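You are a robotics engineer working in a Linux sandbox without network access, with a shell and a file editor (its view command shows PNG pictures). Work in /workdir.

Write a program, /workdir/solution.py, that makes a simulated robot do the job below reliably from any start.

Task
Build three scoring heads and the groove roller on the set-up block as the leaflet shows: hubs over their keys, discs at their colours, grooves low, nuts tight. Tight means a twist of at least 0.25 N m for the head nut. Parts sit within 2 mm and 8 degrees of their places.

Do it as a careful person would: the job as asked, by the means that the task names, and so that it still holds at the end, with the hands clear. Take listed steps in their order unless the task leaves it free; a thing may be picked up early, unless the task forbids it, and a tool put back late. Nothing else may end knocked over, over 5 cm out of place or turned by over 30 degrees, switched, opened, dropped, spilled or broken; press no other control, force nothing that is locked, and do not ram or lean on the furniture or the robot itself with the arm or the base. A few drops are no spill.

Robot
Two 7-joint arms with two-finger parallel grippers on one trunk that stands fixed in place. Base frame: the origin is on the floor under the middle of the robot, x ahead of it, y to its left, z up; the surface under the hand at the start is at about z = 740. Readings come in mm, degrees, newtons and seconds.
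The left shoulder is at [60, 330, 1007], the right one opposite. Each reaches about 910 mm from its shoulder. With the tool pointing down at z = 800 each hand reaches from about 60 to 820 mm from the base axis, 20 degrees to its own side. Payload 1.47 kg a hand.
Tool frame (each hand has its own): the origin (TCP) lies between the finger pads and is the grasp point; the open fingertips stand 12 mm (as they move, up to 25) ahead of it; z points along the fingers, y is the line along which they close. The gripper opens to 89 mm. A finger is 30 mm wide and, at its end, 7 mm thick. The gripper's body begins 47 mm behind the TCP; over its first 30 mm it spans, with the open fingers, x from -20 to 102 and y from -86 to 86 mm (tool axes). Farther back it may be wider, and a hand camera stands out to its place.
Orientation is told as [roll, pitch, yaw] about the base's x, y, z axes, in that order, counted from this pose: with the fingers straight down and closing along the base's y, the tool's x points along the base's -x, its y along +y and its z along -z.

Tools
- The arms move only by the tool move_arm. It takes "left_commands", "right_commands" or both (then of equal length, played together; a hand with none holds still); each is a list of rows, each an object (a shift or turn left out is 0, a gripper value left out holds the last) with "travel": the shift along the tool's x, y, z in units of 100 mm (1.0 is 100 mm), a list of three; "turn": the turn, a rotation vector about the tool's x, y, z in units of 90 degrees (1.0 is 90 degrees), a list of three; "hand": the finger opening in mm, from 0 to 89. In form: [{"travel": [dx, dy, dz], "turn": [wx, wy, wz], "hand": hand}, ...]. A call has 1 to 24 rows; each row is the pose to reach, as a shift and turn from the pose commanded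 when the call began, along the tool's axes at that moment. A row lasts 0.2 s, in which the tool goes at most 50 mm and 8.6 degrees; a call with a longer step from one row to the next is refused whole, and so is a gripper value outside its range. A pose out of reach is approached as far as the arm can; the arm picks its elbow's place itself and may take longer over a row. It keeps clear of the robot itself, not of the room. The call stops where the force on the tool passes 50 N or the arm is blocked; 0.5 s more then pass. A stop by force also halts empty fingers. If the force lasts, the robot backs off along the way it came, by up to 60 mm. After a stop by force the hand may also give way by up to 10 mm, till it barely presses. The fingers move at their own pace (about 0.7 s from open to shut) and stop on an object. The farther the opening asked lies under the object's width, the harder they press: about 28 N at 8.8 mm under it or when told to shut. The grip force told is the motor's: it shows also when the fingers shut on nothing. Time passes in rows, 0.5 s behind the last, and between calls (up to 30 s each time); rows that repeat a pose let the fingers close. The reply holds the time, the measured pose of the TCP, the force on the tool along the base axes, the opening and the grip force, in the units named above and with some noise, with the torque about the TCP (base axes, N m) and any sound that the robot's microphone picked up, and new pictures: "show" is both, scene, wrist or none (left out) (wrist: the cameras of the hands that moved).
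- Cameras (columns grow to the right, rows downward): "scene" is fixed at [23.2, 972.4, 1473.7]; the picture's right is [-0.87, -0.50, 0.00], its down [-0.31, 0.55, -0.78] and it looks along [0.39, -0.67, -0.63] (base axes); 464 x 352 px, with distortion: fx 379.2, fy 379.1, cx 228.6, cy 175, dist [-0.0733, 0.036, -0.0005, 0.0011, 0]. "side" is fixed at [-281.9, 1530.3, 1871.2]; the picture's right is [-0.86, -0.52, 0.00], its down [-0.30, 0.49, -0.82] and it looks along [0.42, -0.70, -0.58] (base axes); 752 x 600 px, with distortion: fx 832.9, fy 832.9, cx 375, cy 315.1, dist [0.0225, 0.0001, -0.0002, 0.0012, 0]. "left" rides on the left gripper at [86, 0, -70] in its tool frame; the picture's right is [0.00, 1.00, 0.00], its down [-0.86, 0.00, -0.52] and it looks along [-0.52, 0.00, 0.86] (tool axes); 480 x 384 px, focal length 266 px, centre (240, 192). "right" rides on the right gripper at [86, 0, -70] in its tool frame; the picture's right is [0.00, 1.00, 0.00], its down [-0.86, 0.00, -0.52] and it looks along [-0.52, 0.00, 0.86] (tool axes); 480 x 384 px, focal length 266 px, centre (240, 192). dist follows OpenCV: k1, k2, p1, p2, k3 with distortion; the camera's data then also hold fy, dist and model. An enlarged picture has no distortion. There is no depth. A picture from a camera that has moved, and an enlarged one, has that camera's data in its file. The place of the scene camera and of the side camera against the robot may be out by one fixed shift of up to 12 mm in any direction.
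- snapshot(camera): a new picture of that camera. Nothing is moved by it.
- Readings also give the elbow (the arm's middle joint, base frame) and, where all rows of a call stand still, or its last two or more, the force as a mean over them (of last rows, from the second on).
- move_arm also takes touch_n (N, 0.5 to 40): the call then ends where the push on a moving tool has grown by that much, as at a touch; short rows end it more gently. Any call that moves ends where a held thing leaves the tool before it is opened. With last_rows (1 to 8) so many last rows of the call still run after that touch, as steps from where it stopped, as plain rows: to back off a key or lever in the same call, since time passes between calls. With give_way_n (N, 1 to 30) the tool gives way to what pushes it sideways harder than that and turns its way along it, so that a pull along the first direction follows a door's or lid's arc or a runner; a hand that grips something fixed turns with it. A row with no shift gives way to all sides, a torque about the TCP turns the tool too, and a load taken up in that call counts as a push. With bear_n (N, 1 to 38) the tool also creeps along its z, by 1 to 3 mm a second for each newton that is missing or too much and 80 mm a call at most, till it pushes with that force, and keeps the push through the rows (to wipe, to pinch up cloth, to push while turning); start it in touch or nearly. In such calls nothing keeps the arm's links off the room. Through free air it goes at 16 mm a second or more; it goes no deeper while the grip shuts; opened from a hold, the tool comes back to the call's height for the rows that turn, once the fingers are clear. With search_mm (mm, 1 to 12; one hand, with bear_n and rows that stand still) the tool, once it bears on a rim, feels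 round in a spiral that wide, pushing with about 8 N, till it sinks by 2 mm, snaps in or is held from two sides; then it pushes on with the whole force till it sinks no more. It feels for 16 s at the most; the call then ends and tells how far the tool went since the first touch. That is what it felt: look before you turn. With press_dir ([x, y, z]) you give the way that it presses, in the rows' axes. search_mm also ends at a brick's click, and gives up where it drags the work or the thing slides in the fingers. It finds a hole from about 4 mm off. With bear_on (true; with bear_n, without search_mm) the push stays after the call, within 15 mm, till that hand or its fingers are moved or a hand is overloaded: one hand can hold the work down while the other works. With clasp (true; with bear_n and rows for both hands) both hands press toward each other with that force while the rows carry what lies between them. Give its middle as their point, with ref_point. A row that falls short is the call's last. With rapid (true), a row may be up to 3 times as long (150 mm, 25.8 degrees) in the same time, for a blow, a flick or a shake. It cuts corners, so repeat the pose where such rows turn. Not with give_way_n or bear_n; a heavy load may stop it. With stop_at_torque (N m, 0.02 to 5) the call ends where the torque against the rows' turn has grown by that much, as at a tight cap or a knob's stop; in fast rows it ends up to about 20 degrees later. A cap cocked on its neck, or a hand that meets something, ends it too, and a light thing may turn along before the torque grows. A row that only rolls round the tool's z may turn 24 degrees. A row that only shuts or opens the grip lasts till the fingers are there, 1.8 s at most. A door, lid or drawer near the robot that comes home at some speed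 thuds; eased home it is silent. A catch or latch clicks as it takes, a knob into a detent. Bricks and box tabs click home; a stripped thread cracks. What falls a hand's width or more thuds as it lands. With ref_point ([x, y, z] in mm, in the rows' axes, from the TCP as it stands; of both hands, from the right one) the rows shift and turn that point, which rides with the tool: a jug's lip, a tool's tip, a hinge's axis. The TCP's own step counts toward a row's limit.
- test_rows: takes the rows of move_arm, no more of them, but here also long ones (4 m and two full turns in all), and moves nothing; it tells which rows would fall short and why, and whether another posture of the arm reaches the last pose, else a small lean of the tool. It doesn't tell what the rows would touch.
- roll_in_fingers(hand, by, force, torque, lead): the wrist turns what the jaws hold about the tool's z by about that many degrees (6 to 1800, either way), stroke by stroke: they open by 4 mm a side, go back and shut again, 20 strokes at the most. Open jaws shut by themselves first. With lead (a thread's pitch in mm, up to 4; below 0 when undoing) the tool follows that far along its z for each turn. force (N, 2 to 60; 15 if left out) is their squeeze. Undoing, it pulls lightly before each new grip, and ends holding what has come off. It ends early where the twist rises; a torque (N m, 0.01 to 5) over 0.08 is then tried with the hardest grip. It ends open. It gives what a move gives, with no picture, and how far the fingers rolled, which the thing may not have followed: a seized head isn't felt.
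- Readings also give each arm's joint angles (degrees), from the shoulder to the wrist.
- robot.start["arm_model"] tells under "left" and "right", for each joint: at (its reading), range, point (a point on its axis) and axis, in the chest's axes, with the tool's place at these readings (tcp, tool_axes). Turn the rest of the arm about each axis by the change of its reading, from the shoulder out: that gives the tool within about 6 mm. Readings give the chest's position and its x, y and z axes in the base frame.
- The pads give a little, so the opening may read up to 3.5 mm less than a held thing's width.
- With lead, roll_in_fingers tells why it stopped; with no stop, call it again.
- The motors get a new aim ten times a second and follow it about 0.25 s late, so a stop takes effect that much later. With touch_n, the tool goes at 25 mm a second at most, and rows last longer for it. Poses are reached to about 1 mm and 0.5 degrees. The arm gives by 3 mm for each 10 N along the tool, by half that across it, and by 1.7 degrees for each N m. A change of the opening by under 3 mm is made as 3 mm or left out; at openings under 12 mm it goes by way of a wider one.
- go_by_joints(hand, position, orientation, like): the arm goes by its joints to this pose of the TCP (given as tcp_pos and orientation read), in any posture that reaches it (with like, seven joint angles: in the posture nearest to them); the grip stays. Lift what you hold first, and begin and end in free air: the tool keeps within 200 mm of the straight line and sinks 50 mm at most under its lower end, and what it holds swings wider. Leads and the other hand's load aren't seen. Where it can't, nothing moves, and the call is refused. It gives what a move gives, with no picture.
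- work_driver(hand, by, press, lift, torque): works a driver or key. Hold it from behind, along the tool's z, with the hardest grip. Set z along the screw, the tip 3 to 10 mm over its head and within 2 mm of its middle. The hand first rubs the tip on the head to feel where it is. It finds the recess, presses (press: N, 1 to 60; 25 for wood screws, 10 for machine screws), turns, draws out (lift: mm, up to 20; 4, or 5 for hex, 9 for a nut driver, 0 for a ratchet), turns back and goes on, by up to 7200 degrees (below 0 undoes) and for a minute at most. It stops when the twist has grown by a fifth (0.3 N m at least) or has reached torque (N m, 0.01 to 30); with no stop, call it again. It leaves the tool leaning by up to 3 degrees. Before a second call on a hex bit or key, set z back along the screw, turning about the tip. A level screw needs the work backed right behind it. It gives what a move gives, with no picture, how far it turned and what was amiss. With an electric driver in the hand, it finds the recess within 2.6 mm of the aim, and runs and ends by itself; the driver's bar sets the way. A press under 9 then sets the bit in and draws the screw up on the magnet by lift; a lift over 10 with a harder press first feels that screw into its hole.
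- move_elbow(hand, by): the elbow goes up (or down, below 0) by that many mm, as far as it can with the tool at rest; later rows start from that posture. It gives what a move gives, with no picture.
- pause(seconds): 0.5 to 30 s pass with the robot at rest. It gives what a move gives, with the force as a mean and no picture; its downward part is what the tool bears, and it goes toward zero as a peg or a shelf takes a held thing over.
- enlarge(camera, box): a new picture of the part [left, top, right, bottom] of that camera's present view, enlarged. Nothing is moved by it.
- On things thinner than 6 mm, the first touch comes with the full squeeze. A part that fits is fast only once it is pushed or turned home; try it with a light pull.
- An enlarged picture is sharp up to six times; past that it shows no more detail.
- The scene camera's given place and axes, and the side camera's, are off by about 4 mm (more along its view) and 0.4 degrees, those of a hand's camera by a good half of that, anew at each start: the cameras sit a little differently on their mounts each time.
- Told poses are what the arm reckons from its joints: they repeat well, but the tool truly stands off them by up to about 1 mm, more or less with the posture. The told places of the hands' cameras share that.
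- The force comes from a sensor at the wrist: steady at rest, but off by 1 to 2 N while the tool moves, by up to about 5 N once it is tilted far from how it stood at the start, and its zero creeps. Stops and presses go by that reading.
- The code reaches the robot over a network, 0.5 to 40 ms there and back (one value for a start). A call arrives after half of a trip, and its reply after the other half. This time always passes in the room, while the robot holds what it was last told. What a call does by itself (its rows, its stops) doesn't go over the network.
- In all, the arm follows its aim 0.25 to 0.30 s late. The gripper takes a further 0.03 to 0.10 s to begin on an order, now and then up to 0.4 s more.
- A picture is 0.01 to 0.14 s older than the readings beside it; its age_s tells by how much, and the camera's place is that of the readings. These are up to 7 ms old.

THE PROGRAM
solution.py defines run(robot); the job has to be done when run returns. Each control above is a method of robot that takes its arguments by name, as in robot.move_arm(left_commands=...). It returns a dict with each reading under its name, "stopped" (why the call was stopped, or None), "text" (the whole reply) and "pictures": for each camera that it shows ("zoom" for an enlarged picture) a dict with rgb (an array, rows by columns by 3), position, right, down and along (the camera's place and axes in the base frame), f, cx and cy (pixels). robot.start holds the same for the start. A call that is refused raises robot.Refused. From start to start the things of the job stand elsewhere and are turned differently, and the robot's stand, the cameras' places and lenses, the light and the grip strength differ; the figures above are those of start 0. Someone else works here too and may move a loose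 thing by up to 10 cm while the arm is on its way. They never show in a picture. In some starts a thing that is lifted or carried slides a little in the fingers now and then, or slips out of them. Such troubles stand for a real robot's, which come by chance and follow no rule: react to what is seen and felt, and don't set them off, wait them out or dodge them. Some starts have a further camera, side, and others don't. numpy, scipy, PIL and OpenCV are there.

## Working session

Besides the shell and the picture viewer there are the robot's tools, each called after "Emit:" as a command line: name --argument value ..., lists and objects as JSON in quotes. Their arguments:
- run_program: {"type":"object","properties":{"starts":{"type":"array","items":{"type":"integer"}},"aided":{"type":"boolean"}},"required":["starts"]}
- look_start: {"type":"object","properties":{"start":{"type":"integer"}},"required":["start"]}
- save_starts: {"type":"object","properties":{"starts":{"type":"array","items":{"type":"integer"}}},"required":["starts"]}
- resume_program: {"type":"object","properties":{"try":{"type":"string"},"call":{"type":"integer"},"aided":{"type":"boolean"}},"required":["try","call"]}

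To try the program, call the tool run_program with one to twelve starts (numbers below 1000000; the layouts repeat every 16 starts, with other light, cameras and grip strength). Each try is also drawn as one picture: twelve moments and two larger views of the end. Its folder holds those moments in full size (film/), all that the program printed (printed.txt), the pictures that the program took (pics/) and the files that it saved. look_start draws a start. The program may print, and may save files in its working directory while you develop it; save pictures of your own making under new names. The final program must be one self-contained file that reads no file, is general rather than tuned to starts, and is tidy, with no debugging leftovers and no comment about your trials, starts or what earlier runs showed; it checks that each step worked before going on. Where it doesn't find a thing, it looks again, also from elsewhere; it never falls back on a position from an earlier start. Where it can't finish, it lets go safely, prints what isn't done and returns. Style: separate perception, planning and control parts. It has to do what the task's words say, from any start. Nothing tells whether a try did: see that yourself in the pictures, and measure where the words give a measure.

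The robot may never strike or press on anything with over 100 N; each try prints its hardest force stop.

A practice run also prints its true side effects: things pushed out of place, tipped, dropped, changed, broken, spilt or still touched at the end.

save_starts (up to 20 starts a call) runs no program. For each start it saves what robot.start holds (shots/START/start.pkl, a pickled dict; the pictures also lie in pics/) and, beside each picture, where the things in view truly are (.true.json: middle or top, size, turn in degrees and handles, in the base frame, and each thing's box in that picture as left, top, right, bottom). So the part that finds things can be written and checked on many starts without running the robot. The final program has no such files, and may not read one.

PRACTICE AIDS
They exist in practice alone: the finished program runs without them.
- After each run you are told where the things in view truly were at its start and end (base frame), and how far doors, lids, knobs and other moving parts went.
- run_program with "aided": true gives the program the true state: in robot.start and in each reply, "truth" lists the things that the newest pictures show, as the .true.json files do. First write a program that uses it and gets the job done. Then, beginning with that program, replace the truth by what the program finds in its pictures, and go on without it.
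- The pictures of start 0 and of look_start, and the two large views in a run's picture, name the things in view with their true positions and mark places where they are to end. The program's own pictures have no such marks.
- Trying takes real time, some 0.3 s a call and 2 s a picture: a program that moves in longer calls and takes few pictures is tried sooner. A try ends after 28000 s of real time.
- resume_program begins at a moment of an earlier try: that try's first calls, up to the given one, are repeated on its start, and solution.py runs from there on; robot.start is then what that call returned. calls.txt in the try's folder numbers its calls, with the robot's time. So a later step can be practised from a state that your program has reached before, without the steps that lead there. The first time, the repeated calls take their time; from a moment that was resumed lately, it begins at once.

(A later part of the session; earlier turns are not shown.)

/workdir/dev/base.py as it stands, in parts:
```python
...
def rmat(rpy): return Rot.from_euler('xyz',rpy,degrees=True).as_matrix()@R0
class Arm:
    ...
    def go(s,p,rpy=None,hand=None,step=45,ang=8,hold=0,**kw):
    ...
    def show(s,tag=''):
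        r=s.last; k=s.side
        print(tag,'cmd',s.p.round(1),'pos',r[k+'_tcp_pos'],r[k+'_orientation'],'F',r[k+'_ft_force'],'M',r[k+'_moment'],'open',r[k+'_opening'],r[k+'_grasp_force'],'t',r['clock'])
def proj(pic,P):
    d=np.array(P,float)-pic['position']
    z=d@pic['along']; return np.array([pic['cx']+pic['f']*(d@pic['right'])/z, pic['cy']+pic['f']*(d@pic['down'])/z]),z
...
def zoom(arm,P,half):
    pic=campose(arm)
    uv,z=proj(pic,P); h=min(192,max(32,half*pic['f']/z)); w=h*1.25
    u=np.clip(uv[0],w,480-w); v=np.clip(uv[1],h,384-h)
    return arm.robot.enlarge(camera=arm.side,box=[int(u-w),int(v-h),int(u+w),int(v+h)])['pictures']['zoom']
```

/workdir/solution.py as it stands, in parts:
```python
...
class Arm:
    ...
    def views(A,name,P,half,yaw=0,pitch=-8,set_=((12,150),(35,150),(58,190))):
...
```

View /tmp/a.png

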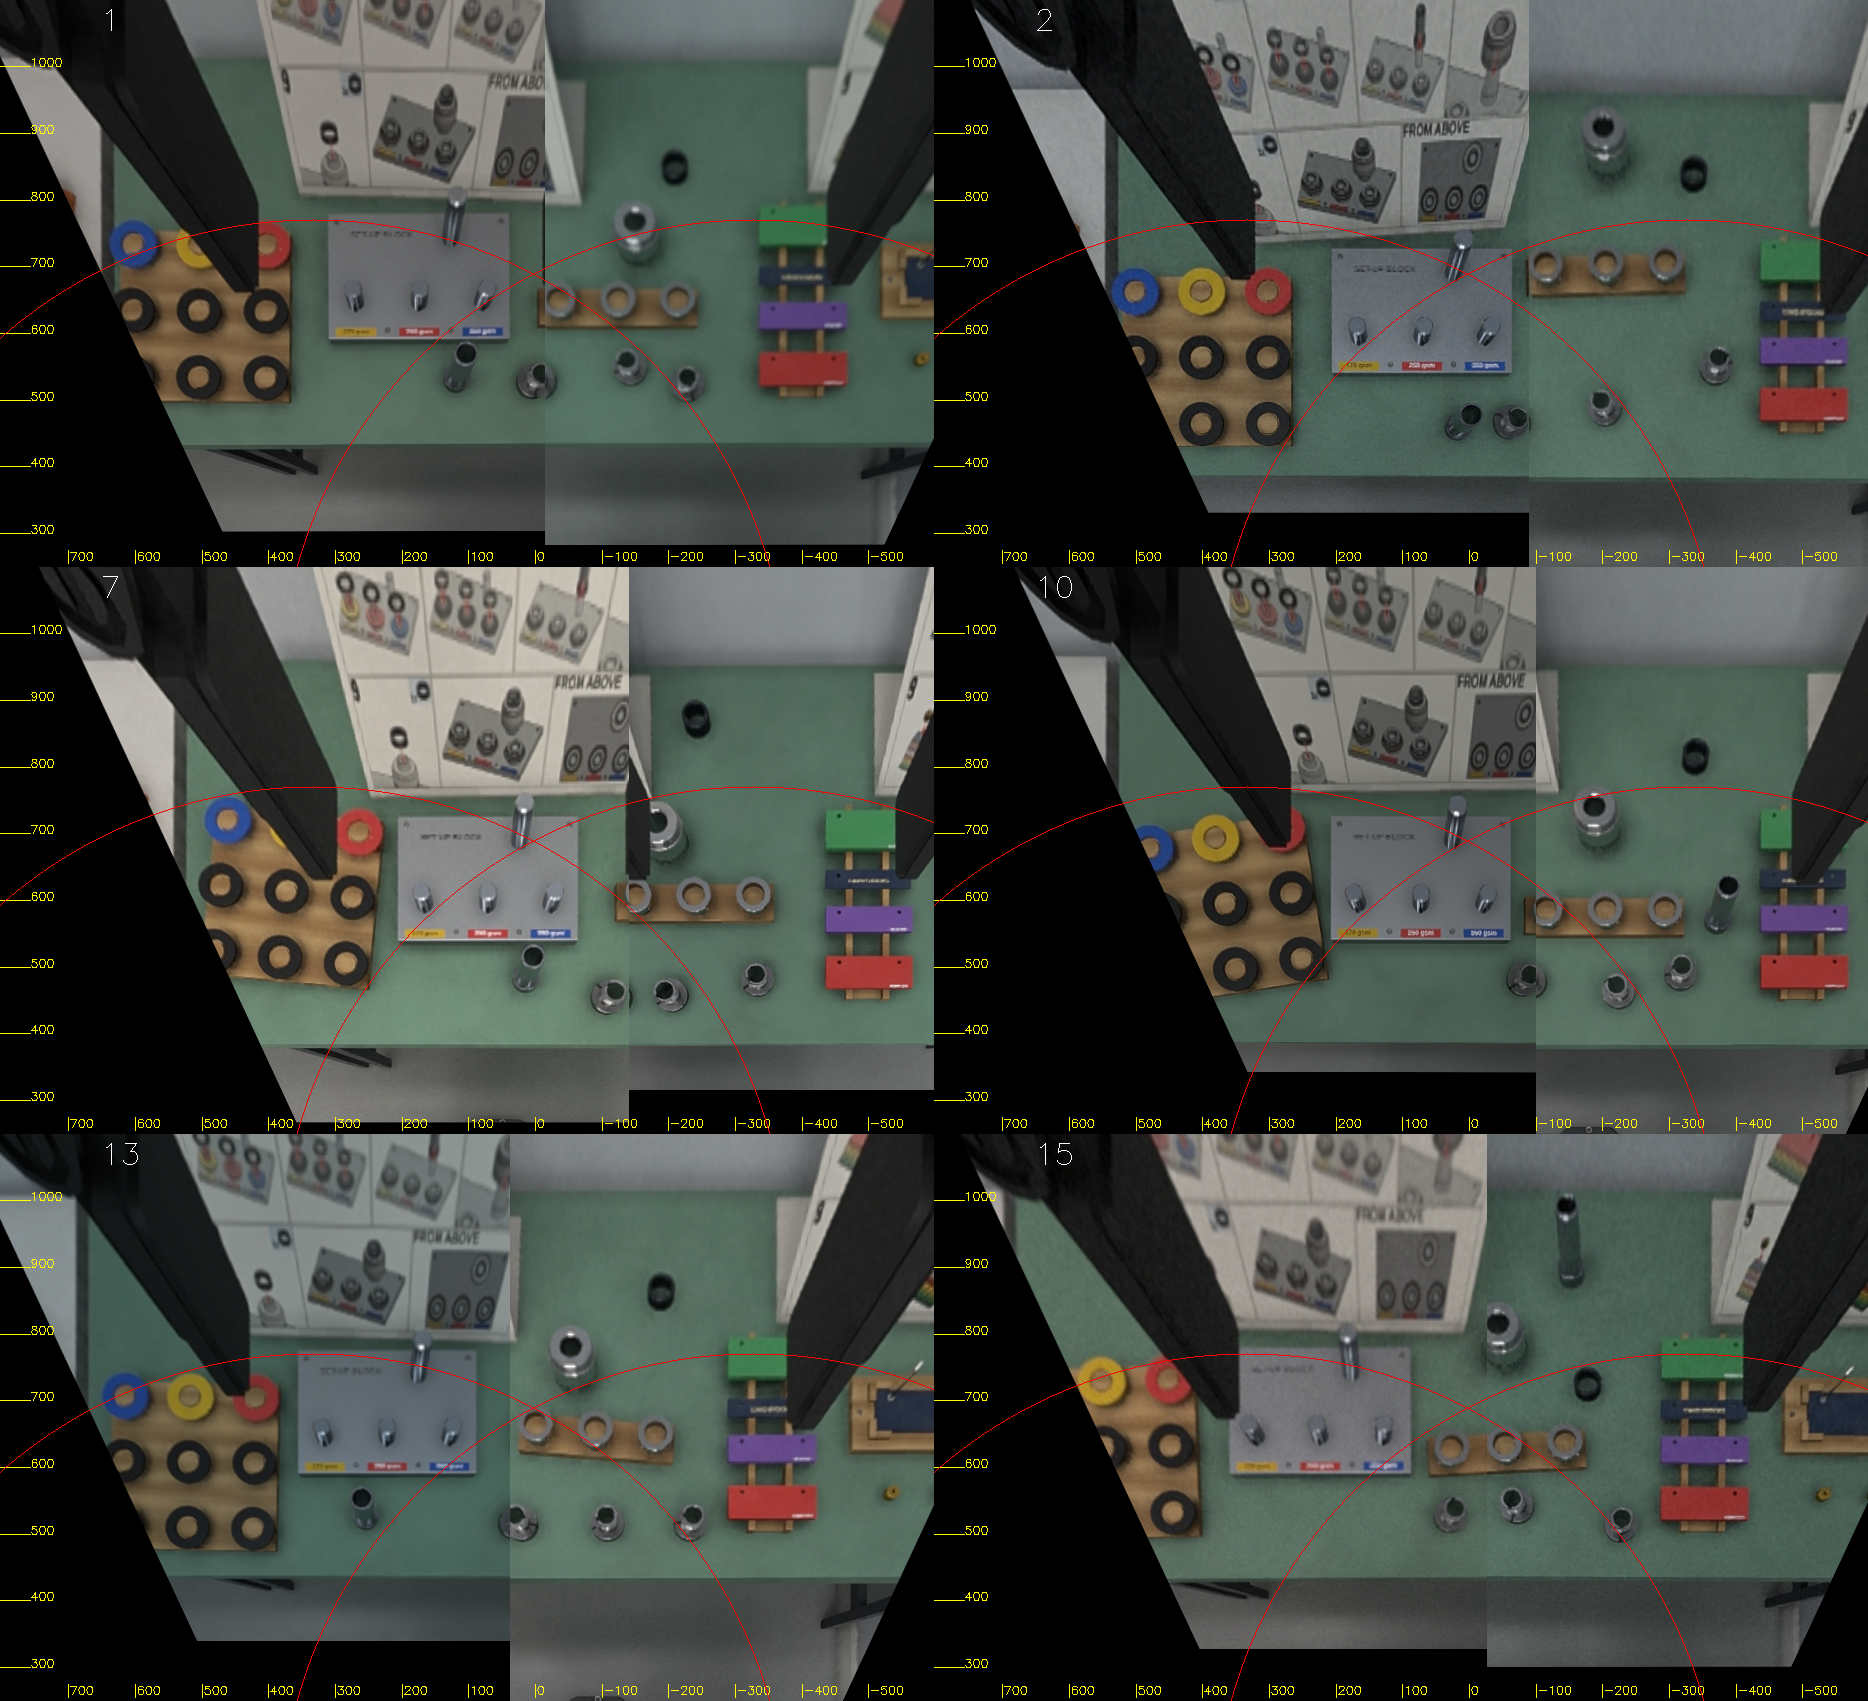

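```bash
cd /workdir; cat > dev/fit0.py <<'E'
import numpy as np, cv2
from scipy.spatial.transform import Rotation as Rot
from scipy.optimize import least_squares
UP=np.array([0,0,1.])
# circles (radius, height below top, weight), body: (low, high, r_in, r_out)
SH=dict(
 peg=dict(c=[(10.7,0,1),(12.7,-2,1)],b=[(-25,-2,0,12.7),(-2,0,0,10.7)]),
 hub=dict(c=[(12.85,0,1),(15.15,0,.5),(16.65,-1.5,.5),(25.2,-18.4,.7)],b=[(-28,-18,12.85,25.0),(-18,-1.5,12.85,16.65),(-1.5,0,12.85,15.15)]),
 washer=dict(c=[(16.85,0,1),(32.35,0,1),(32.35,-3.6,.7),(16.85,-3.6,.7)],b=[(-3.6,0,16.85,32.35)]),
 disc=dict(c=[(16.85,0,1),(34.5,-1.1,1)],b=[(-2.3,0,16.85,33)]),
 nut=dict(c=[(16.85,0,1),(25.35,-.5,1)],b=[(-8,0,16.85,24.9)]),
 sleeve=dict(c=[(12.85,0,1),(14.5,0,.5),(15.7,-1.2,.7),(19.5,-54,.5)],b=[(-66,-54,12.85,19.3),(-54,-1.2,12.85,15.7),(-1.2,0,12.85,14.5)]),
 roller=dict(c=[(15.95,-.6,1),(29.5,-.3,1),(33.1,-7.6,.7)],b=[(-40,-7.6,16.6,33),(-7.6,0,16.6,29.3)]),
 collar=dict(c=[(15.95,-.5,1),(21,-.5,1),(21,-12.2,.7),(15.95,-12.2,.7)],b=[(-12.7,0,16.5,20.5)]),
)
class Pic:
    def __init__(s,d):
        s.rgb=d['rgb']; s.c=np.array(d['position'],float)
        s.A=Rot.from_matrix(np.stack([d['right'],d['down'],d['along']],1)).as_matrix()
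        s.f=d['f']; s.o=np.array([d['cx']-.5,d['cy']-.5]); s.im={}
    def proj(s,P):
        q=(P-s.c)@s.A
        return s.o+s.f*q[...,:2]/q[...,2:]
    def blur(s,sg):
        if sg not in s.im: s.im[sg]=cv2.GaussianBlur(16*np.sqrt(s.rgb.astype(np.float32)),(0,0),sg)
        return s.im[sg]
def frame(axis):
    a=np.cross([0,1.,0],axis); a/=np.linalg.norm(a); return np.stack([a,np.cross(axis,a),axis],1)
def outline(sh,pic,top,axis,n=90):
    F=frame(axis); t=np.linspace(0,2*np.pi,n,endpoint=False)
    P=np.concatenate([np.stack([r*np.cos(t),r*np.sin(t),0*t+h],1) for r,h,w in sh['c']])
    T=np.concatenate([np.stack([-np.sin(t),np.cos(t),0*t],1) for _ in sh['c']])
    W=np.concatenate([0*t+w for r,h,w in sh['c']])
    d=(pic.c-top)@F-P; d/=np.linalg.norm(d,axis=1)[:,None]
    S=P[:,None]+d[:,None]*np.r_[.5,1,np.arange(1.5,90,1.5)][:,None]
    r=np.hypot(S[...,0],S[...,1]); hid=np.zeros(len(P),bool)
    for lo,hi,ri,ro in sh['b']: hid|=((S[...,2]>lo)&(S[...,2]<hi)&(r>ri+.05)&(r<ro-.05)).any(1)
    uv=pic.proj(top+P@F.T); h,w=pic.rgb.shape[:2]
    ok=~hid&(uv>3).all(1)&(uv[:,0]<w-4)&(uv[:,1]<h-4)
    return P[ok],T[ok],W[ok]
def edges(pic,P,T,reach,sg):
    uv=pic.proj(P); t=pic.proj(P+.1*T)-uv; t/=np.linalg.norm(t,axis=1)[:,None]; n=np.stack([t[:,1],-t[:,0]],1)
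    k=np.arange(-reach-1.5,reach+1.6,.5); im=pic.blur(sg)
    prof=sum(cv2.remap(im,((uv+a*t)[:,None]+n[:,None]*k[:,None]).astype(np.float32),None,cv2.INTER_LINEAR,borderMode=cv2.BORDER_REPLICATE) for a in(-3,-1,1,3))/4
    g=np.linalg.norm(prof[:,4:]-prof[:,:-4],axis=2)/2; k=k[2:-2]
    pk=(g[:,1:-1]>=g[:,2:])&(g[:,1:-1]>g[:,:-2])
    sc=pk*g[:,1:-1]/(g[:,1:-1]+4)*np.exp(-.5*(k[1:-1]/reach)**2)
    i=sc.argmax(1)+1; j=np.arange(len(i)); a,b,c=g[j,i-1],g[j,i],g[j,i+1]
    off=k[i]+.5*np.clip(.5*(a-c)/np.minimum(a-2*b+c,-1e-6),-1,1)
    return uv+n*off[:,None],n,np.where(sc.max(1)>0,b**2/(b**2+4),0)
def coarse(sh,pic,top,axis,span,dirs):
    P,T,W=outline(sh,pic,top,axis,48); F=frame(axis); P=top+P@F.T; T=T@F.T
    mm=np.linalg.norm(top-pic.c)/pic.f
    for sp,step in ((span,max(span/8,.5)),(max(span/8,.5)*1.5,max(span/40,.2))):
        sg=round(max(1.2,.7*step/mm),1); im=pic.blur(sg)
        gx,gy=cv2.Sobel(im,cv2.CV_32F,1,0)*sg/8,cv2.Sobel(im,cv2.CV_32F,0,1)*sg/8
        a=np.arange(-sp,sp+1e-6,step); D=np.stack(np.meshgrid(*[a]*len(dirs)),-1).reshape(-1,len(dirs))@np.array(dirs)
        t=pic.proj(P+.1*T)-pic.proj(P); t/=np.linalg.norm(t,axis=1)[:,None]
        uv=pic.proj(P+D[:,None]).astype(np.float32)
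        X,Y=cv2.remap(gx,uv,None,cv2.INTER_LINEAR),cv2.remap(gy,uv,None,cv2.INTER_LINEAR)
        e=np.linalg.norm(X*t[:,1:]-Y*t[:,:1],axis=2)-np.linalg.norm(X*t[:,:1]+Y*t[:,1:],axis=2); e=np.maximum(e,0)
        b=D[((e/(e+5))@W).argmax()]; top=top+b; P=P+b
    return top
def fit(kind,pic,top,axis=UP,span=6,free='xyz',ret=False):
    sh=SH[kind]; top=np.array(top,float); axis=np.array(axis,float)
    if span: top=coarse(sh,pic,top,axis,span,frame(axis).T[:2])
    mm=np.linalg.norm(top-pic.c)/pic.f
    for it,reach in enumerate((1.2,.9,.6,.4,.4,.4)):
        F=frame(axis); P,T,W=outline(sh,pic,top,axis); 
        E,N,S=edges(pic,top+P@F.T,T@F.T,max(2,reach/mm),1.2)
        def model(x):
            Q=Rot.from_rotvec(F[:,0]*x[3]/25+F[:,1]*x[4]/25).as_matrix()
            return top+F@x[:3],Q
        def res(x):
            c,Q=model(x); return ((pic.proj(c+P@(Q@F).T)-E)*N).sum(1)*mm
        idx=[i for i,ch in enumerate('xyzab') if ch in free]
        x=np.zeros(5); r0=res(x); J=np.stack([(res(np.eye(5)[i]*.01)-r0)/.01 for i in idx],1); d=np.zeros(len(idx))
        for _ in range(8):
            r=r0+J@d; w=W*S/(1+(r/(reach/4))**2)
            d=np.linalg.solve(J.T@(J*w[:,None])+1e-3*np.eye(len(idx)),-J.T@(w*r0))
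        x[idx]=d; top,Q=model(x); axis=Q@axis
    q=float((W*S*(np.abs(r)<max(.2,mm))).sum()/W.sum())
    if ret: return top,axis,q,(P,E,N,w)
    return top,axis,q
def draw(kind,pic,top,axis=UP):
    P,T,W=outline(SH[kind],pic,top,axis); im=pic.rgb.copy()
    for u in pic.proj(top+P@frame(axis).T): cv2.circle(im,tuple(np.round(u).astype(int)),0,(255,255,0),-1)
    return im
E
cat > /tmp/t.py <<'E'
import sys; sys.path.insert(0,'/workdir/dev')
from fit0 import *
import pickle,time
V=pickle.load(open('runs/005_start0/views.pkl','rb'))
spec=dict(peg=[546,218,779],tall=[640,172,814],disc=[619,445,759],washer=[521,439,761],sleeve=[437,140,806],hub=[403,60,768],nut=[563,6,765],hub2=[470,-59,768],roller=[656,-142,780],collar=[695,-237,753])
ov=[]
for k,c in spec.items():
    kind={'tall':'peg','hub2':'hub'}.get(k,k)
    for d in V[k]:
        p=Pic(d); t=time.time()
        a,_,q=fit(kind,p,c,span=12 if k=='tall' else 6); b,ax,q2=fit(kind,p,a,span=0,free='xyzab')
        print(k,a.round(2),round(q,2),b.round(2),np.degrees(ax[:2]).round(1),round(q2,2),round(time.time()-t,2))
        ov.append(cv2.resize(draw(kind,p,a),(320,256),interpolation=cv2.INTER_AREA))
cv2.imwrite('/tmp/a.png',np.vstack([np.hstack(ov[i:i+6]) for i in range(0,30,6)])[:,:,::-1])
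E
python3 /tmp/t.py
cat dev/base.py > solution.py; cat >> solution.py <<'E'
def run(robot):
    L=Arm(robot,'left')
    out=[]
    P=np.array([546.5,219,779])
    for yaw,z,pitch,dx in ((20,860,0,0),(90,860,0,0),(160,860,0,0),(230,860,0,0),(300,860,0,0),(300,940,0,0),(230,940,0,0),(160,940,0,0),(90,940,0,0),(20,940,0,0),(20,860,0,60),(20,860,0,-60),(90,830,0,0),(90,860,-15,0),(90,860,25,0),(200,860,35,0)):
        L.go([L.p[0],L.p[1],max(L.p[2],z)],hold=0)
        # stepwise yaw
        cur=getattr(L,'yaw',0)
        for y in np.linspace(cur,yaw,int(abs(yaw-cur)//90)+2)[1:]:
            L.go([P[0]+dx,P[1],z],[0,pitch,y],hold=2)
        L.yaw=yaw; L.show(); print(L.last['left_joint angles'],L.last['left_elbow'])
        r=zoom(L,P,24); out.append((r,{k:v for k,v in L.last.items() if k.startswith('left')}))
    pickle.dump(out,open('cal.pkl','wb'))
    L.go([500,219,860],[0,0,90],hold=2);L.show()
    for d in ([.3,0,0],[.3,0,0],[.3,0,0],[0,0,0],[0,0,0],[-.3,0,0],[-.3,0,0],[0,.5,0],[0,-.5,0],[0,0,-5],[0,0,-5],[0,0,-5],[0,0,-20],[0,0,30],[0,0,-30]):
        L.go(L.p+d,hold=1); print(d,(L.last['left_tcp_pos']-L.p).round(2),L.last['left_orientation'])
E
```

```text
peg [546.4  218.37 778.78] 0.93 [546.38 218.35 778.59] [-1.1 -0.2] 0.92 0.07
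peg [546.18 218.29 778.72] 0.92 [546.21 218.29 778.68] [-0.  -0.1] 0.92 0.05
peg [545.9  218.34 779.43] 0.75 [546.18 218.37 779.28] [-0.2 -0.2] 0.75 0.04
tall [637.93 171.25 812.92] 0.37 [638.22 171.4  812.98] [5.3 2.4] 0.54 0.04
tall [640.19 171.39 806.12] 0.89 [640.41 171.37 805.88] [-0.4 -0.3] 0.87 0.04
tall [639.98 171.18 806.36] 0.84 [640.7  171.23 805.99] [-0.4 -0.3] 0.83 0.04
disc [619.08 443.23 759.39] 0.94 [619.1  443.22 759.15] [-0.5 -0.2] 0.97 0.03
disc [619.11 443.06 759.71] 0.98 [619.24 443.1  759.47] [-0.2 -0.3] 0.98 0.03
disc [618.27 442.89 760.14] 0.85 [619.08 443.33 759.61] [-0.4 -0.3] 0.98 0.03
washer [521.32 437.55 759.94] 0.74 [521.33 437.53 759.94] [ 0.1 -0.2] 0.74 0.04
washer [521.61 437.41 760.11] 0.68 [521.71 437.44 759.91] [-0.2 -0.3] 0.7 0.04
washer [521.04 437.3  760.84] 0.69 [522.   437.88 760.17] [-0.4 -0.3] 0.7 0.04
sleeve [436.68 138.06 804.45] 0.72 [436.64 138.06 804.48] [-0.4 -0.1] 0.76 0.05
sleeve [436.32 138.06 805.46] 0.84 [436.31 138.05 805.47] [-0.  -0.2] 0.86 0.05
sleeve [436.87 138.04 805.71] 0.75 [437.02 138.03 805.65] [ 0.2 -0.2] 0.75 0.05
hub [401.77  58.07 768.31] 0.62 [401.88  58.08 767.65] [-1.6 -1.4] 0.65 0.05
hub [401.82  58.44 767.73] 0.67 [401.84  58.39 767.69] [-0.3 -0.5] 0.69 0.05
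hub [401.67  58.35 768.34] 0.74 [401.17  58.36 768.63] [ 0.5 -0.1] 0.75 0.05
nut [565.44   7.25 763.52] 0.73 [565.37   7.24 764.05] [ 1.7 -0.7] 0.82 0.03
nut [565.65   7.39 763.2 ] 0.84 [566.13   7.38 762.49] [-0.8 -0.1] 0.88 0.04
nut [565.14   7.51 764.22] 0.9 [565.29   7.51 764.13] [-0.1 -0. ] 0.9 0.04
hub2 [472.04 -58.4  766.57] 0.65 [472.18 -58.33 765.99] [-1.   1.1] 0.65 0.06
hub2 [472.2  -58.2  766.29] 0.69 [472.19 -58.22 766.38] [ 0.5 -0.1] 0.66 0.06
hub2 [470.4  -58.15 767.69] 0.57 [471.25 -58.17 766.95] [1.  0.1] 0.73 0.06
roller [ 658.75 -141.15  777.71] 0.69 [ 658.69 -141.17  777.74] [-1.1 -0.2] 0.76 0.06
roller [ 658.33 -141.43  777.9 ] 0.66 [ 658.39 -141.44  777.83] [-0.1 -0.1] 0.67 0.05
roller [ 657.8  -141.39  778.58] 0.77 [ 658.8  -141.33  778.07] [-0.4  0. ] 0.74 0.05
collar [ 696.87 -236.17  750.97] 0.88 [ 696.87 -236.16  750.96] [-0.   0.1] 0.87 0.06
collar [ 696.87 -236.13  751.14] 0.89 [ 696.91 -236.13  751.06] [-0.1 -0. ] 0.89 0.06
collar [ 696.97 -236.2   751.31] 0.85 [ 697.03 -236.2   751.27] [-0. -0.] 0.83 0.05
```

Emit:
run_program --starts '[0]'

```text
start 0: the program ran to its end; ended at 71 s after 65 calls; force stops 0; side effects: none; picture: runs/006_start0/film.png
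truly, at the start (base frame, mm): head hub middle [403.0, 60.0, 754.0], turned -109.0 degrees; head washer middle [412.0, 629.0, 759.0], turned -87.0 degrees; yellow head disc middle [613.0, 543.0, 758.0], turned -87.0 degrees; head washer middle [418.0, 531.0, 759.0], turned -87.0 degrees; head hub middle [470.0, -59.0, 754.0], turned 20.0 degrees; head washer middle [423.0, 433.0, 759.0], turned -87.0 degrees; red head disc middle [619.0, 445.0, 758.0], turned -17.0 degrees; head washer middle [510.0, 635.0, 759.0], turned -87.0 degrees; head hub middle [428.0, -138.0, 754.0], turned 105.0 degrees; head washer middle [516.0, 537.0, 759.0], turned -87.0 degrees; blue head disc middle [608.0, 640.0, 758.0], turned 53.0 degrees; head washer middle [521.0, 439.0, 759.0], turned -87.0 degrees; bearing sleeve middle [437.0, 140.0, 773.0], turned -160.0 degrees; groove roller middle [656.0, -142.0, 760.0], turned 128.0 degrees; end collar middle [695.0, -237.0, 746.0], turned -58.0 degrees; head nut middle [563.0, 6.0, 761.0], turned -94.0 degrees
truly, at the end (base frame, mm): head hub middle [403.0, 60.0, 754.0], turned -109.0 degrees; head washer middle [412.0, 629.0, 759.0], turned -87.0 degrees; yellow head disc middle [613.0, 543.0, 758.0], turned -87.0 degrees; head washer middle [418.0, 531.0, 759.0], turned -87.0 degrees; head hub middle [470.0, -59.0, 754.0], turned 20.0 degrees; head washer middle [423.0, 433.0, 759.0], turned -87.0 degrees; red head disc middle [619.0, 445.0, 758.0], turned -17.0 degrees; head washer middle [510.0, 635.0, 759.0], turned -87.0 degrees; head hub middle [428.0, -138.0, 754.0], turned 105.0 degrees; head washer middle [516.0, 537.0, 759.0], turned -87.0 degrees; blue head disc middle [608.0, 640.0, 758.0], turned 53.0 degrees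; head washer middle [521.0, 439.0, 759.0], turned -87.0 degrees; bearing sleeve middle [437.0, 140.0, 773.0], turned -160.0 degrees; groove roller middle [656.0, -142.0, 760.0], turned 128.0 degrees; end collar middle [695.0, -237.0, 746.0], turned -58.0 degrees; head nut middle [563.0, 6.0, 761.0], turned -94.0 degrees
48.7, 113.0, 8.6, 60.4, -13.5] [138.0, 275.9, 1289.1]
 cmd [546.5 219.  940. ] pos [546.5, 219.3, 939.8] [-0.2, -0.1, 89.8] F [-0.1, -0.3, 0.0] M [0.04, -0.02, -0.01] open 88.9 0.1 t 30.0
[50.2, 8.7, -39.2, 113.3, 6.3, 59.9, -81.9] [140.2, 286.1, 1290.0]
 cmd [546.5 219.  940. ] pos [546.6, 219.4, 939.8] [-0.1, -0.1, 20.1] F [-0.2, -0.2, 0.2] M [0.02, -0.02, -0.01] open 88.9 0.0 t 33.6
[47.5, 8.4, -36.4, 113.3, 5.8, 59.9, -151.4] [139.9, 288.9, 1291.0]
 cmd [606.5 219.  860. ] pos [606.5, 219.6, 860.0] [-0.1, -0.1, 20.2] F [-0.6, -0.1, 0.3] M [0.01, -0.09, 0.0] open 88.9 0.0 t 35.9
[39.2, 26.5, -31.6, 104.4, 17.0, 53.6, -159.7] [210.0, 242.8, 1248.9]
 cmd [486.5 219.  860. ] pos [486.4, 219.0, 860.1] [-0.2, -0.1, 20.2] F [-0.5, -0.4, 0.2] M [0.06, -0.07, -0.01] open 88.9 0.0 t 38.3
[50.5, 3.9, -36.2, 132.3, 3.4, 44.4, -147.8] [123.1, 301.9, 1296.1]
 cmd [546.5 219.  830. ] pos [546.3, 219.4, 830.1] [0.2, -0.1, 89.9] F [-0.3, 0.1, 0.3] M [-0.01, -0.03, -0.01] open 88.9 0.0 t 41.8
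[51.8, 21.3, -40.9, 119.9, 19.4, 45.5, -91.0] [175.8, 238.1, 1266.1]
 cmd [546.5 219.  860. ] pos [546.5, 219.5, 859.8] [0.0, -15.0, 89.9] F [-0.1, 0.0, 0.2] M [-0.01, 0.0, -0.02] open 88.9 0.0 t 44.0
[62.6, 23.2, -48.1, 115.1, 3.4, 53.3, -75.9] [163.1, 216.9, 1261.7]
 cmd [546.5 219.  860. ] pos [546.8, 219.6, 859.9] [0.0, 24.9, 89.8] F [-0.6, -0.4, 0.0] M [0.06, -0.09, 0.04] open 88.9 0.1 t 46.7
[37.2, 16.3, -35.4, 120.3, 43.9, 54.2, -116.1] [177.1, 279.9, 1275.8]
 cmd [546.5 219.  860. ] pos [546.8, 219.4, 860.2] [0.1, 35.2, -160.0] F [-0.6, -0.1, -0.1] M [0.01, -0.09, -0.03] open 88.9 0.0 t 52.2
[102.5, 43.1, -77.1, 139.1, 62.0, 14.2, -0.7] [64.9, 115.0, 1213.1]
 cmd [500. 219. 860.] pos [500.0, 219.1, 859.8] [-0.2, 0.0, 90.1] F [-0.2, -0.1, -0.4] M [0.02, -0.03, -0.01] open 88.9 0.0 t 56.2
[0.3, 0, 0] [-0.3  0.1 -0.1] [-0.2, 0.0, 90.2]
[0.3, 0, 0] [-0.6  0.1 -0.1] [-0.2, 0.0, 90.2]
[0.3, 0, 0] [ 0.1  0.7 -0.2] [-0.2, 0.0, 90.2]
[0, 0, 0] [-0.   0.8 -0.2] [-0.2, 0.0, 90.2]
[0, 0, 0] [-0.   0.8 -0.2] [-0.2, 0.0, 90.2]
[-0.3, 0, 0] [ 0.3  0.8 -0.2] [-0.2, 0.0, 90.2]
[-0.3, 0, 0] [-0.4  0.3 -0.4] [-0.2, 0.0, 90.2]
[0, 0.5, 0] [-0.4 -0.2 -0.3] [-0.2, 0.0, 90.2]
[0, -0.5, 0] [-0.4  0.3 -0.3] [-0.2, 0.0, 90.2]
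[0, 0, -5] [ 0.   0.1 -0.1] [-0.2, 0.0, 90.2]
[0, 0, -5] [-0.2  0.5  0.1] [-0.2, 0.0, 90.2]
[0, 0, -5] [-0.1  0.3  0.4] [-0.2, 0.0, 90.2]
[0, 0, -20] [ 0.1  0.6 -0.5] [0.0, -0.1, 90.1]
[0, 0, 30] [-0.1  0.2  0.3] [0.0, -0.1, 90.1]
[0, 0, -30] [ 0.   1.  -0.2] [0.0, -0.1, 90.1]
```

```bash
cd /workdir; grep -A1 cmd runs/006_start0/printed.txt | grep '^\[' | head -8; cat > /tmp/t.py <<'E'
import sys; sys.path.insert(0,'/workdir/dev')
from fit0 import *
from base import rmat
import pickle,time
V=pickle.load(open('runs/006_start0/cal.pkl','rb'))
D=[];ov=[]
for d,r in V:
    p=Pic(d); a,_,q=fit('peg',p,[546.5,219,779],span=7)
    R=rmat(r['left_orientation']); t=np.array(r['left_tcp_pos'])
    print(a.round(2),round(q,2),r['left_orientation'],((p.c-t)@R).round(2),(R.T@p.A)[:,2].round(4))
    D.append((p,a,q)); ov.append(draw('peg',p,a))
cv2.imwrite('/tmp/a.png',np.vstack([np.hstack(ov[i:i+4]) for i in range(0,16,4)])[:,:,::-1])
def res(x,DD,wd=.3):
    out=[]
    for p,a,q in DD:
        v=(a-p.c)@p.A; P=p.c+p.A@(x[3:6]+Rot.from_rotvec(x[6:9],degrees=True).apply(v))
        e=(P-x[:3]); u=(a-p.c)/np.linalg.norm(a-p.c); out.append(e-(1-wd)*u*(e@u))
    return np.r_[np.ravel(out),x[3:6]*.1/2,x[6:9]*.1/.25]
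for sel in (range(16),range(10),[0,1,2,3,4],[0,2,4,5,7,9],[0,2,7,9],[0,1,2,9,10,11]):
    DD=[D[i] for i in sel]
    s=least_squares(res,np.r_[546,219,779,np.zeros(6)],args=(DD,),loss='soft_l1',f_scale=.2); print(s.x.round(2), np.abs(res(s.x,D)[:48]).max().round(2))
    if len(DD)==16: print(res(s.x,D,1)[:48].reshape(-1,3).round(2))
E
python3 /tmp/t.py
```

```text
[31.4, 13.8, -19.4, 119.3, 6.2, 47.7, -151.4] [170.0, 283.1, 1280.1]
[40.4, 14.9, -28.8, 119.1, 9.5, 48.1, -84.0] [168.1, 271.9, 1277.9]
[49.5, 16.6, -38.6, 119.0, 13.6, 48.7, -17.1] [165.0, 258.1, 1276.0]
[59.4, 19.7, -49.5, 118.7, 19.6, 49.9, 48.7] [161.1, 238.0, 1271.0]
[70.1, 25.9, -61.9, 118.0, 29.0, 52.5, 112.2] [154.9, 204.9, 1259.8]
[78.1, 18.7, -71.5, 112.6, 20.1, 62.7, 118.0] [130.9, 233.0, 1278.9]
[66.4, 12.4, -57.0, 112.8, 11.8, 61.0, 54.1] [137.0, 263.8, 1287.1]
[59.0, 10.2, -48.7, 113.0, 8.6, 60.4, -13.5] [138.0, 275.9, 1289.1]
[546.7  218.28 779.23] 0.94 [-0.1, 0.0, 20.2] [ 85.97   0.5  -70.2 ] [-5.188e-01  7.000e-04  8.549e-01]
[548.91 220.29 779.25] 0.97 [-0.1, 0.0, 90.0] [ 85.1    0.28 -70.1 ] [-5.184e-01 -4.000e-04  8.552e-01]
[547.77 222.97 779.14] 0.91 [0.0, 0.1, 159.8] [ 84.97  -0.21 -70.55] [-5.17e-01 -8.00e-04  8.56e-01]
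[544.89 222.71 778.77] 0.94 [0.1, 0.0, -130.0] [ 85.59  -0.55 -70.2 ] [-5.161e-01 -4.000e-04  8.565e-01]
[544.21 219.94 778.88] 0.9 [0.2, -0.2, -60.1] [ 86.11  -0.28 -70.1 ] [-0.5163  0.0015  0.8564]
[544.19 219.76 778.87] 0.86 [0.0, -0.1, -60.1] [ 86.31  -0.25 -70.35] [-0.5165  0.0016  0.8563]
[544.92 222.82 779.21] 0.97 [-0.1, 0.0, -130.0] [ 85.85  -0.49 -70.4 ] [-5.158e-01  2.000e-04  8.567e-01]
[547.26 222.83 778.72] 0.9 [-0.2, 0.0, 160.0] [ 85.26  -0.2  -70.3 ] [-5.168e-01  2.000e-04  8.561e-01]
[548.66 220.41 779.53] 0.94 [-0.2, -0.1, 89.8] [ 85.38   0.36 -70.45] [-0.5171 -0.0012  0.8559]
[546.84 218.69 779.52] 0.93 [-0.1, -0.1, 20.1] [ 86.09   0.86 -70.55] [-5.185e-01  3.000e-04  8.551e-01]
[546.9  217.97 778.9 ] 0.91 [-0.1, -0.1, 20.2] [ 86.01   0.35 -70.25] [-5.182e-01 -3.000e-04  8.553e-01]
[546.53 218.33 779.44] 0.87 [-0.2, -0.1, 20.2] [ 86.06   0.67 -70.45] [-0.5186  0.0009  0.855 ]
[549.1  219.98 779.39] 0.98 [0.2, -0.1, 89.9] [ 85.28   0.2  -70.35] [-0.5179 -0.0015  0.8554]
[548.9  220.35 779.06] 0.92 [0.0, -15.0, 89.9] [ 85.15   0.62 -70.13] [-5.177e-01  4.000e-04  8.556e-01]
[549.   219.92 779.43] 0.88 [0.0, 24.9, 89.8] [ 85.38   0.63 -70.4 ] [-5.179e-01 -4.000e-04  8.554e-01]
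[546.07 223.13 779.31] 0.95 [0.1, 35.2, -160.0] [ 85.04  -0.86 -70.46] [-5.162e-01 -2.000e-04  8.565e-01]
[ 5.4643e+02  2.2079e+02  7.7953e+02  3.1300e+00  1.1600e+00 -8.0000e-02
  1.6000e-01 -2.1000e-01  5.0000e-02] 0.31
[[-0.11  0.01  0.13]
 [-0.01  0.01  0.15]
 [-0.    0.02  0.04]
 [ 0.03 -0.07 -0.31]
 [ 0.19 -0.05 -0.19]
 [-0.13 -0.14 -0.23]
 [ 0.05  0.34  0.11]
 [-0.22 -0.   -0.38]
 [-0.05 -0.08  0.42]
 [-0.1   0.15  0.42]
 [ 0.09 -0.14 -0.1 ]
 [-0.28 -0.1   0.24]
 [ 0.09 -0.2   0.3 ]
 [-0.09 -0.06  0.14]
 [ 0.14 -0.23 -0.02]
 [-0.13 -0.14 -0.29]]
[ 5.4642e+02  2.2085e+02  7.7896e+02  2.6200e+00  8.1000e-01  4.0000e-01
  1.5000e-01 -6.0000e-02 -1.1000e-01] 0.5
[ 5.4648e+02  2.2083e+02  7.7916e+02  2.1600e+00  4.3000e-01  1.6000e-01
 -1.0000e-02  9.0000e-02  1.0000e-02] 0.46
[ 5.4639e+02  2.2081e+02  7.7888e+02  2.6400e+00  8.2000e-01  3.9000e-01
  1.7000e-01 -7.0000e-02 -1.3000e-01] 0.51
[ 5.4642e+02  2.2083e+02  7.7885e+02  2.9200e+00  9.2000e-01  5.5000e-01
  2.1000e-01 -1.5000e-01 -1.6000e-01] 0.54
[ 5.4640e+02  2.2078e+02  7.7896e+02  3.5200e+00  9.5000e-01  4.8000e-01
  2.0000e-01 -3.3000e-01  2.0000e-02] 0.49
```

View /tmp/a.png

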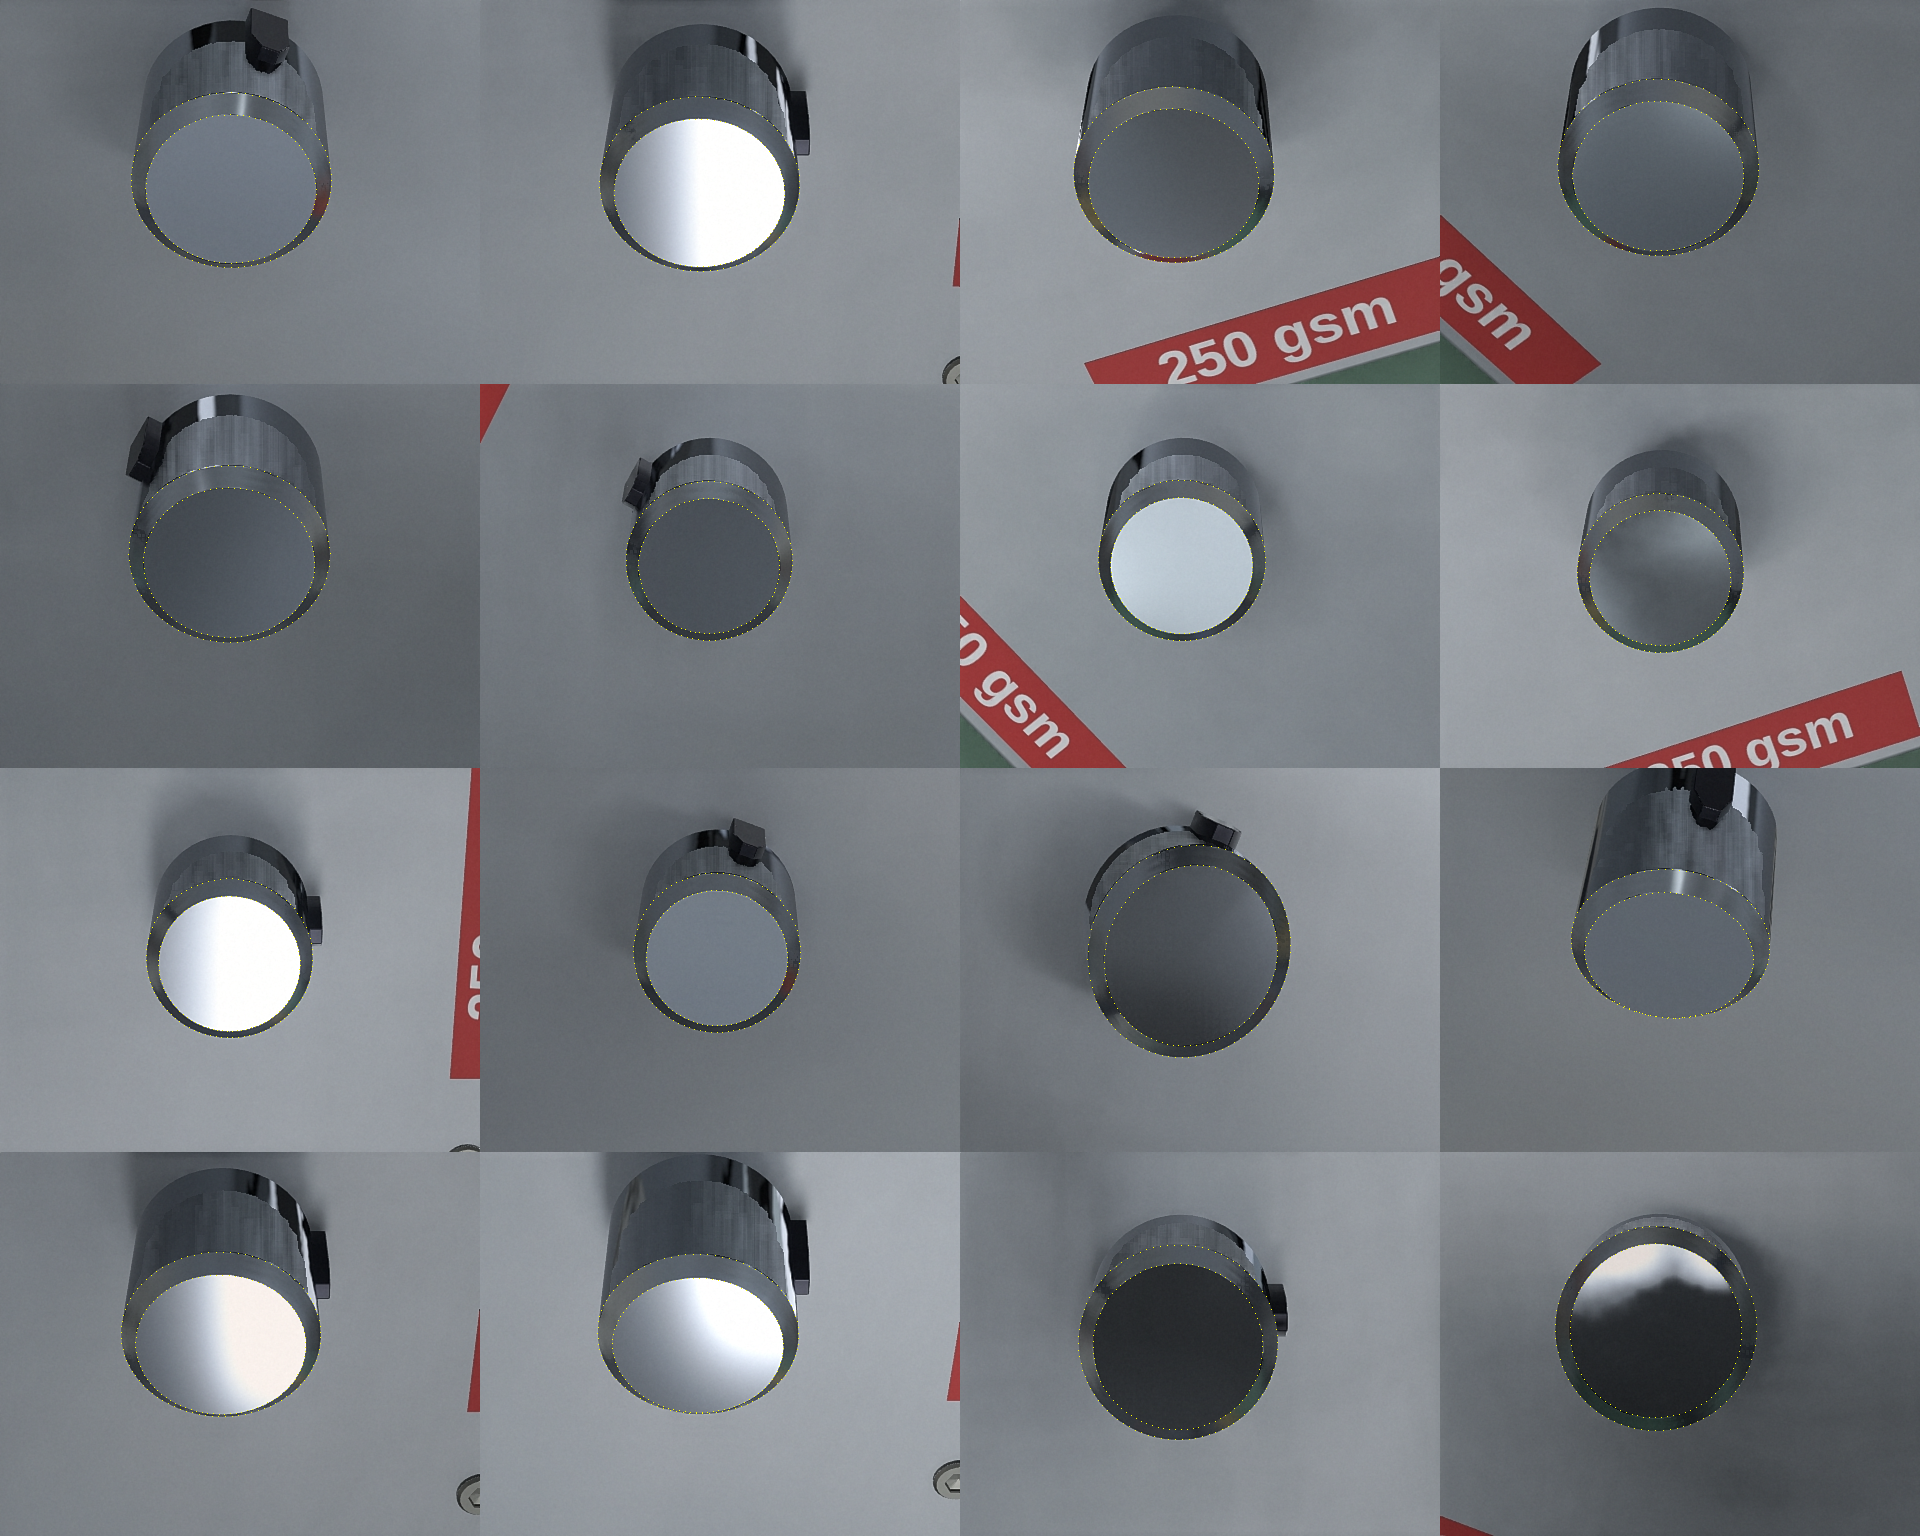

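```bash
cd /workdir; cat > dev/exp.py <<'E'
CAL=dict(left=([3.13,1.16,-.08],[.16,-.21,.05]),right=([0,0,0],[0,0,0]))
def tip(w): return np.interp(w,[15,32,42,51,65,69,75,89],[25.5,24.9,24.1,22.8,19.9,19.0,17.3,12.2])
def see(A,kind,P,half,**kw):
    p=Pic(zoom(A,P,half)); t,w=CAL[A.side]; p.c=p.c+p.A@t; p.A=p.A@Rot.from_rotvec(w,degrees=True).as_matrix()
    a,ax,q=fit(kind,p,P,**kw); print('  see',kind,a.round(2),np.degrees(ax[:2]).round(1),round(q,2)); return a,ax
def mv(A,p,yaw,pitch=0,**kw):
    cur=getattr(A,'yaw',0); p0=A.p.copy(); n=int(abs(yaw-cur)//90)+1
    for i in range(1,n+1): r=A.go(p0+(np.array(p)-p0)*i/n,[0,pitch,cur+(yaw-cur)*i/n],**kw)
    A.yaw=yaw; return r
def pos(A): return np.array(A.last[A.side+'_tcp_pos'])
def pick(A,kind,top,yaw,width,tipz,half):
    top=np.array(top,float)
    mv(A,[top[0],top[1],max(850,top[2]+50)],yaw,hand=min(89,width+16),hold=2)
    a,_=see(A,kind,top,half)
    A.go([a[0],a[1],tipz+tip(width)+8],step=25)
    A.go([a[0],a[1],tipz+tip(width)],step=5,touch_n=5); A.show('down')
    A.go(A.p,hand=width-10,hold=3); A.show('closed')
    b,ax=see(A,kind,a,half,span=3,free='xyzab'); off=b-pos(A)
    A.go(A.p+[0,0,10],step=5); A.go([A.p[0],A.p[1],860],step=30,hold=2); A.show('lifted')
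    b,ax=see(A,kind,pos(A)+off,half,span=3,free='xyzab'); print('off',off.round(2),(b-pos(A)).round(2))
    return A.R.T@(b-pos(A))
def put(A,kind,off,T,h,yaw,depth,half,width,err=(0,0,0),touch=8):
    # T: top of the post
    T=np.array(T)+err
    mv(A,[T[0],T[1],860],yaw)
    A.go(T+[0,0,h+6]-A.R@off,hold=2,step=25)
    b,ax=see(A,kind,pos(A)+A.R@off,half,span=3,free='xyzab'); off=A.R.T@(b-pos(A))
    g=T+[0,0,h]-A.R@off
    A.go(g+[0,0,2],step=2,hold=2); A.show('above'); print('   err',(pos(A)-g).round(2))
    for d in depth:
        r=A.go(g-[0,0,d],step=1.5,touch_n=touch,hold=0); A.show('d%.1f'%d); print('   err',(pos(A)-g).round(2))
        if r['stopped']: break
    see(A,kind,pos(A)+A.R@off,half,span=3,free='xyzab')
    return g,off
def release(A,width):
    A.go(A.p,hand=min(89,width+12),hold=3); A.go([A.p[0],A.p[1],850],step=20,hold=2)
E
cat dev/base.py dev/fit0.py dev/exp.py > solution.py; cat >> solution.py <<'E'
def run(robot):
    L=Arm(robot,'left')
    mv(L,[546,221,900],90); mv(L,[546,221,850],90,hold=2); peg,_=see(L,'peg',[546.4,220.8,779],24)
    off=pick(L,'hub',[403,60,768],11,33.3,753,34)
    put(L,'hub',off,peg,28,30,[1,3,6,10,14,18,22,27],34,33.3); release(L,33.3)
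    mv(L,[546,221,850],90,hold=2); T,_=see(L,'hub',peg+[0,0,3],34)
    for kind,top,w,h in (('washer',[521,439,760.6],64.7,3.6),('disc',[619,445,759.3],69,2.3),('washer',[423,433,760.6],64.7,3.6)):
        off=pick(L,kind,top,90,w,755,44)
        put(L,kind,off,T,h,90,[1,3,6,10,14,20],44,w,touch=5); release(L,w)
        see(L,kind,T-[0,0,12],44,free='xyzab')
    off=pick(L,'nut',[563,6,765],90,50.8,758.5,34)
    put(L,'nut',off,T,8,90,[1,3,6],34,50.8,touch=4)
E
```

```text
(no output)
```

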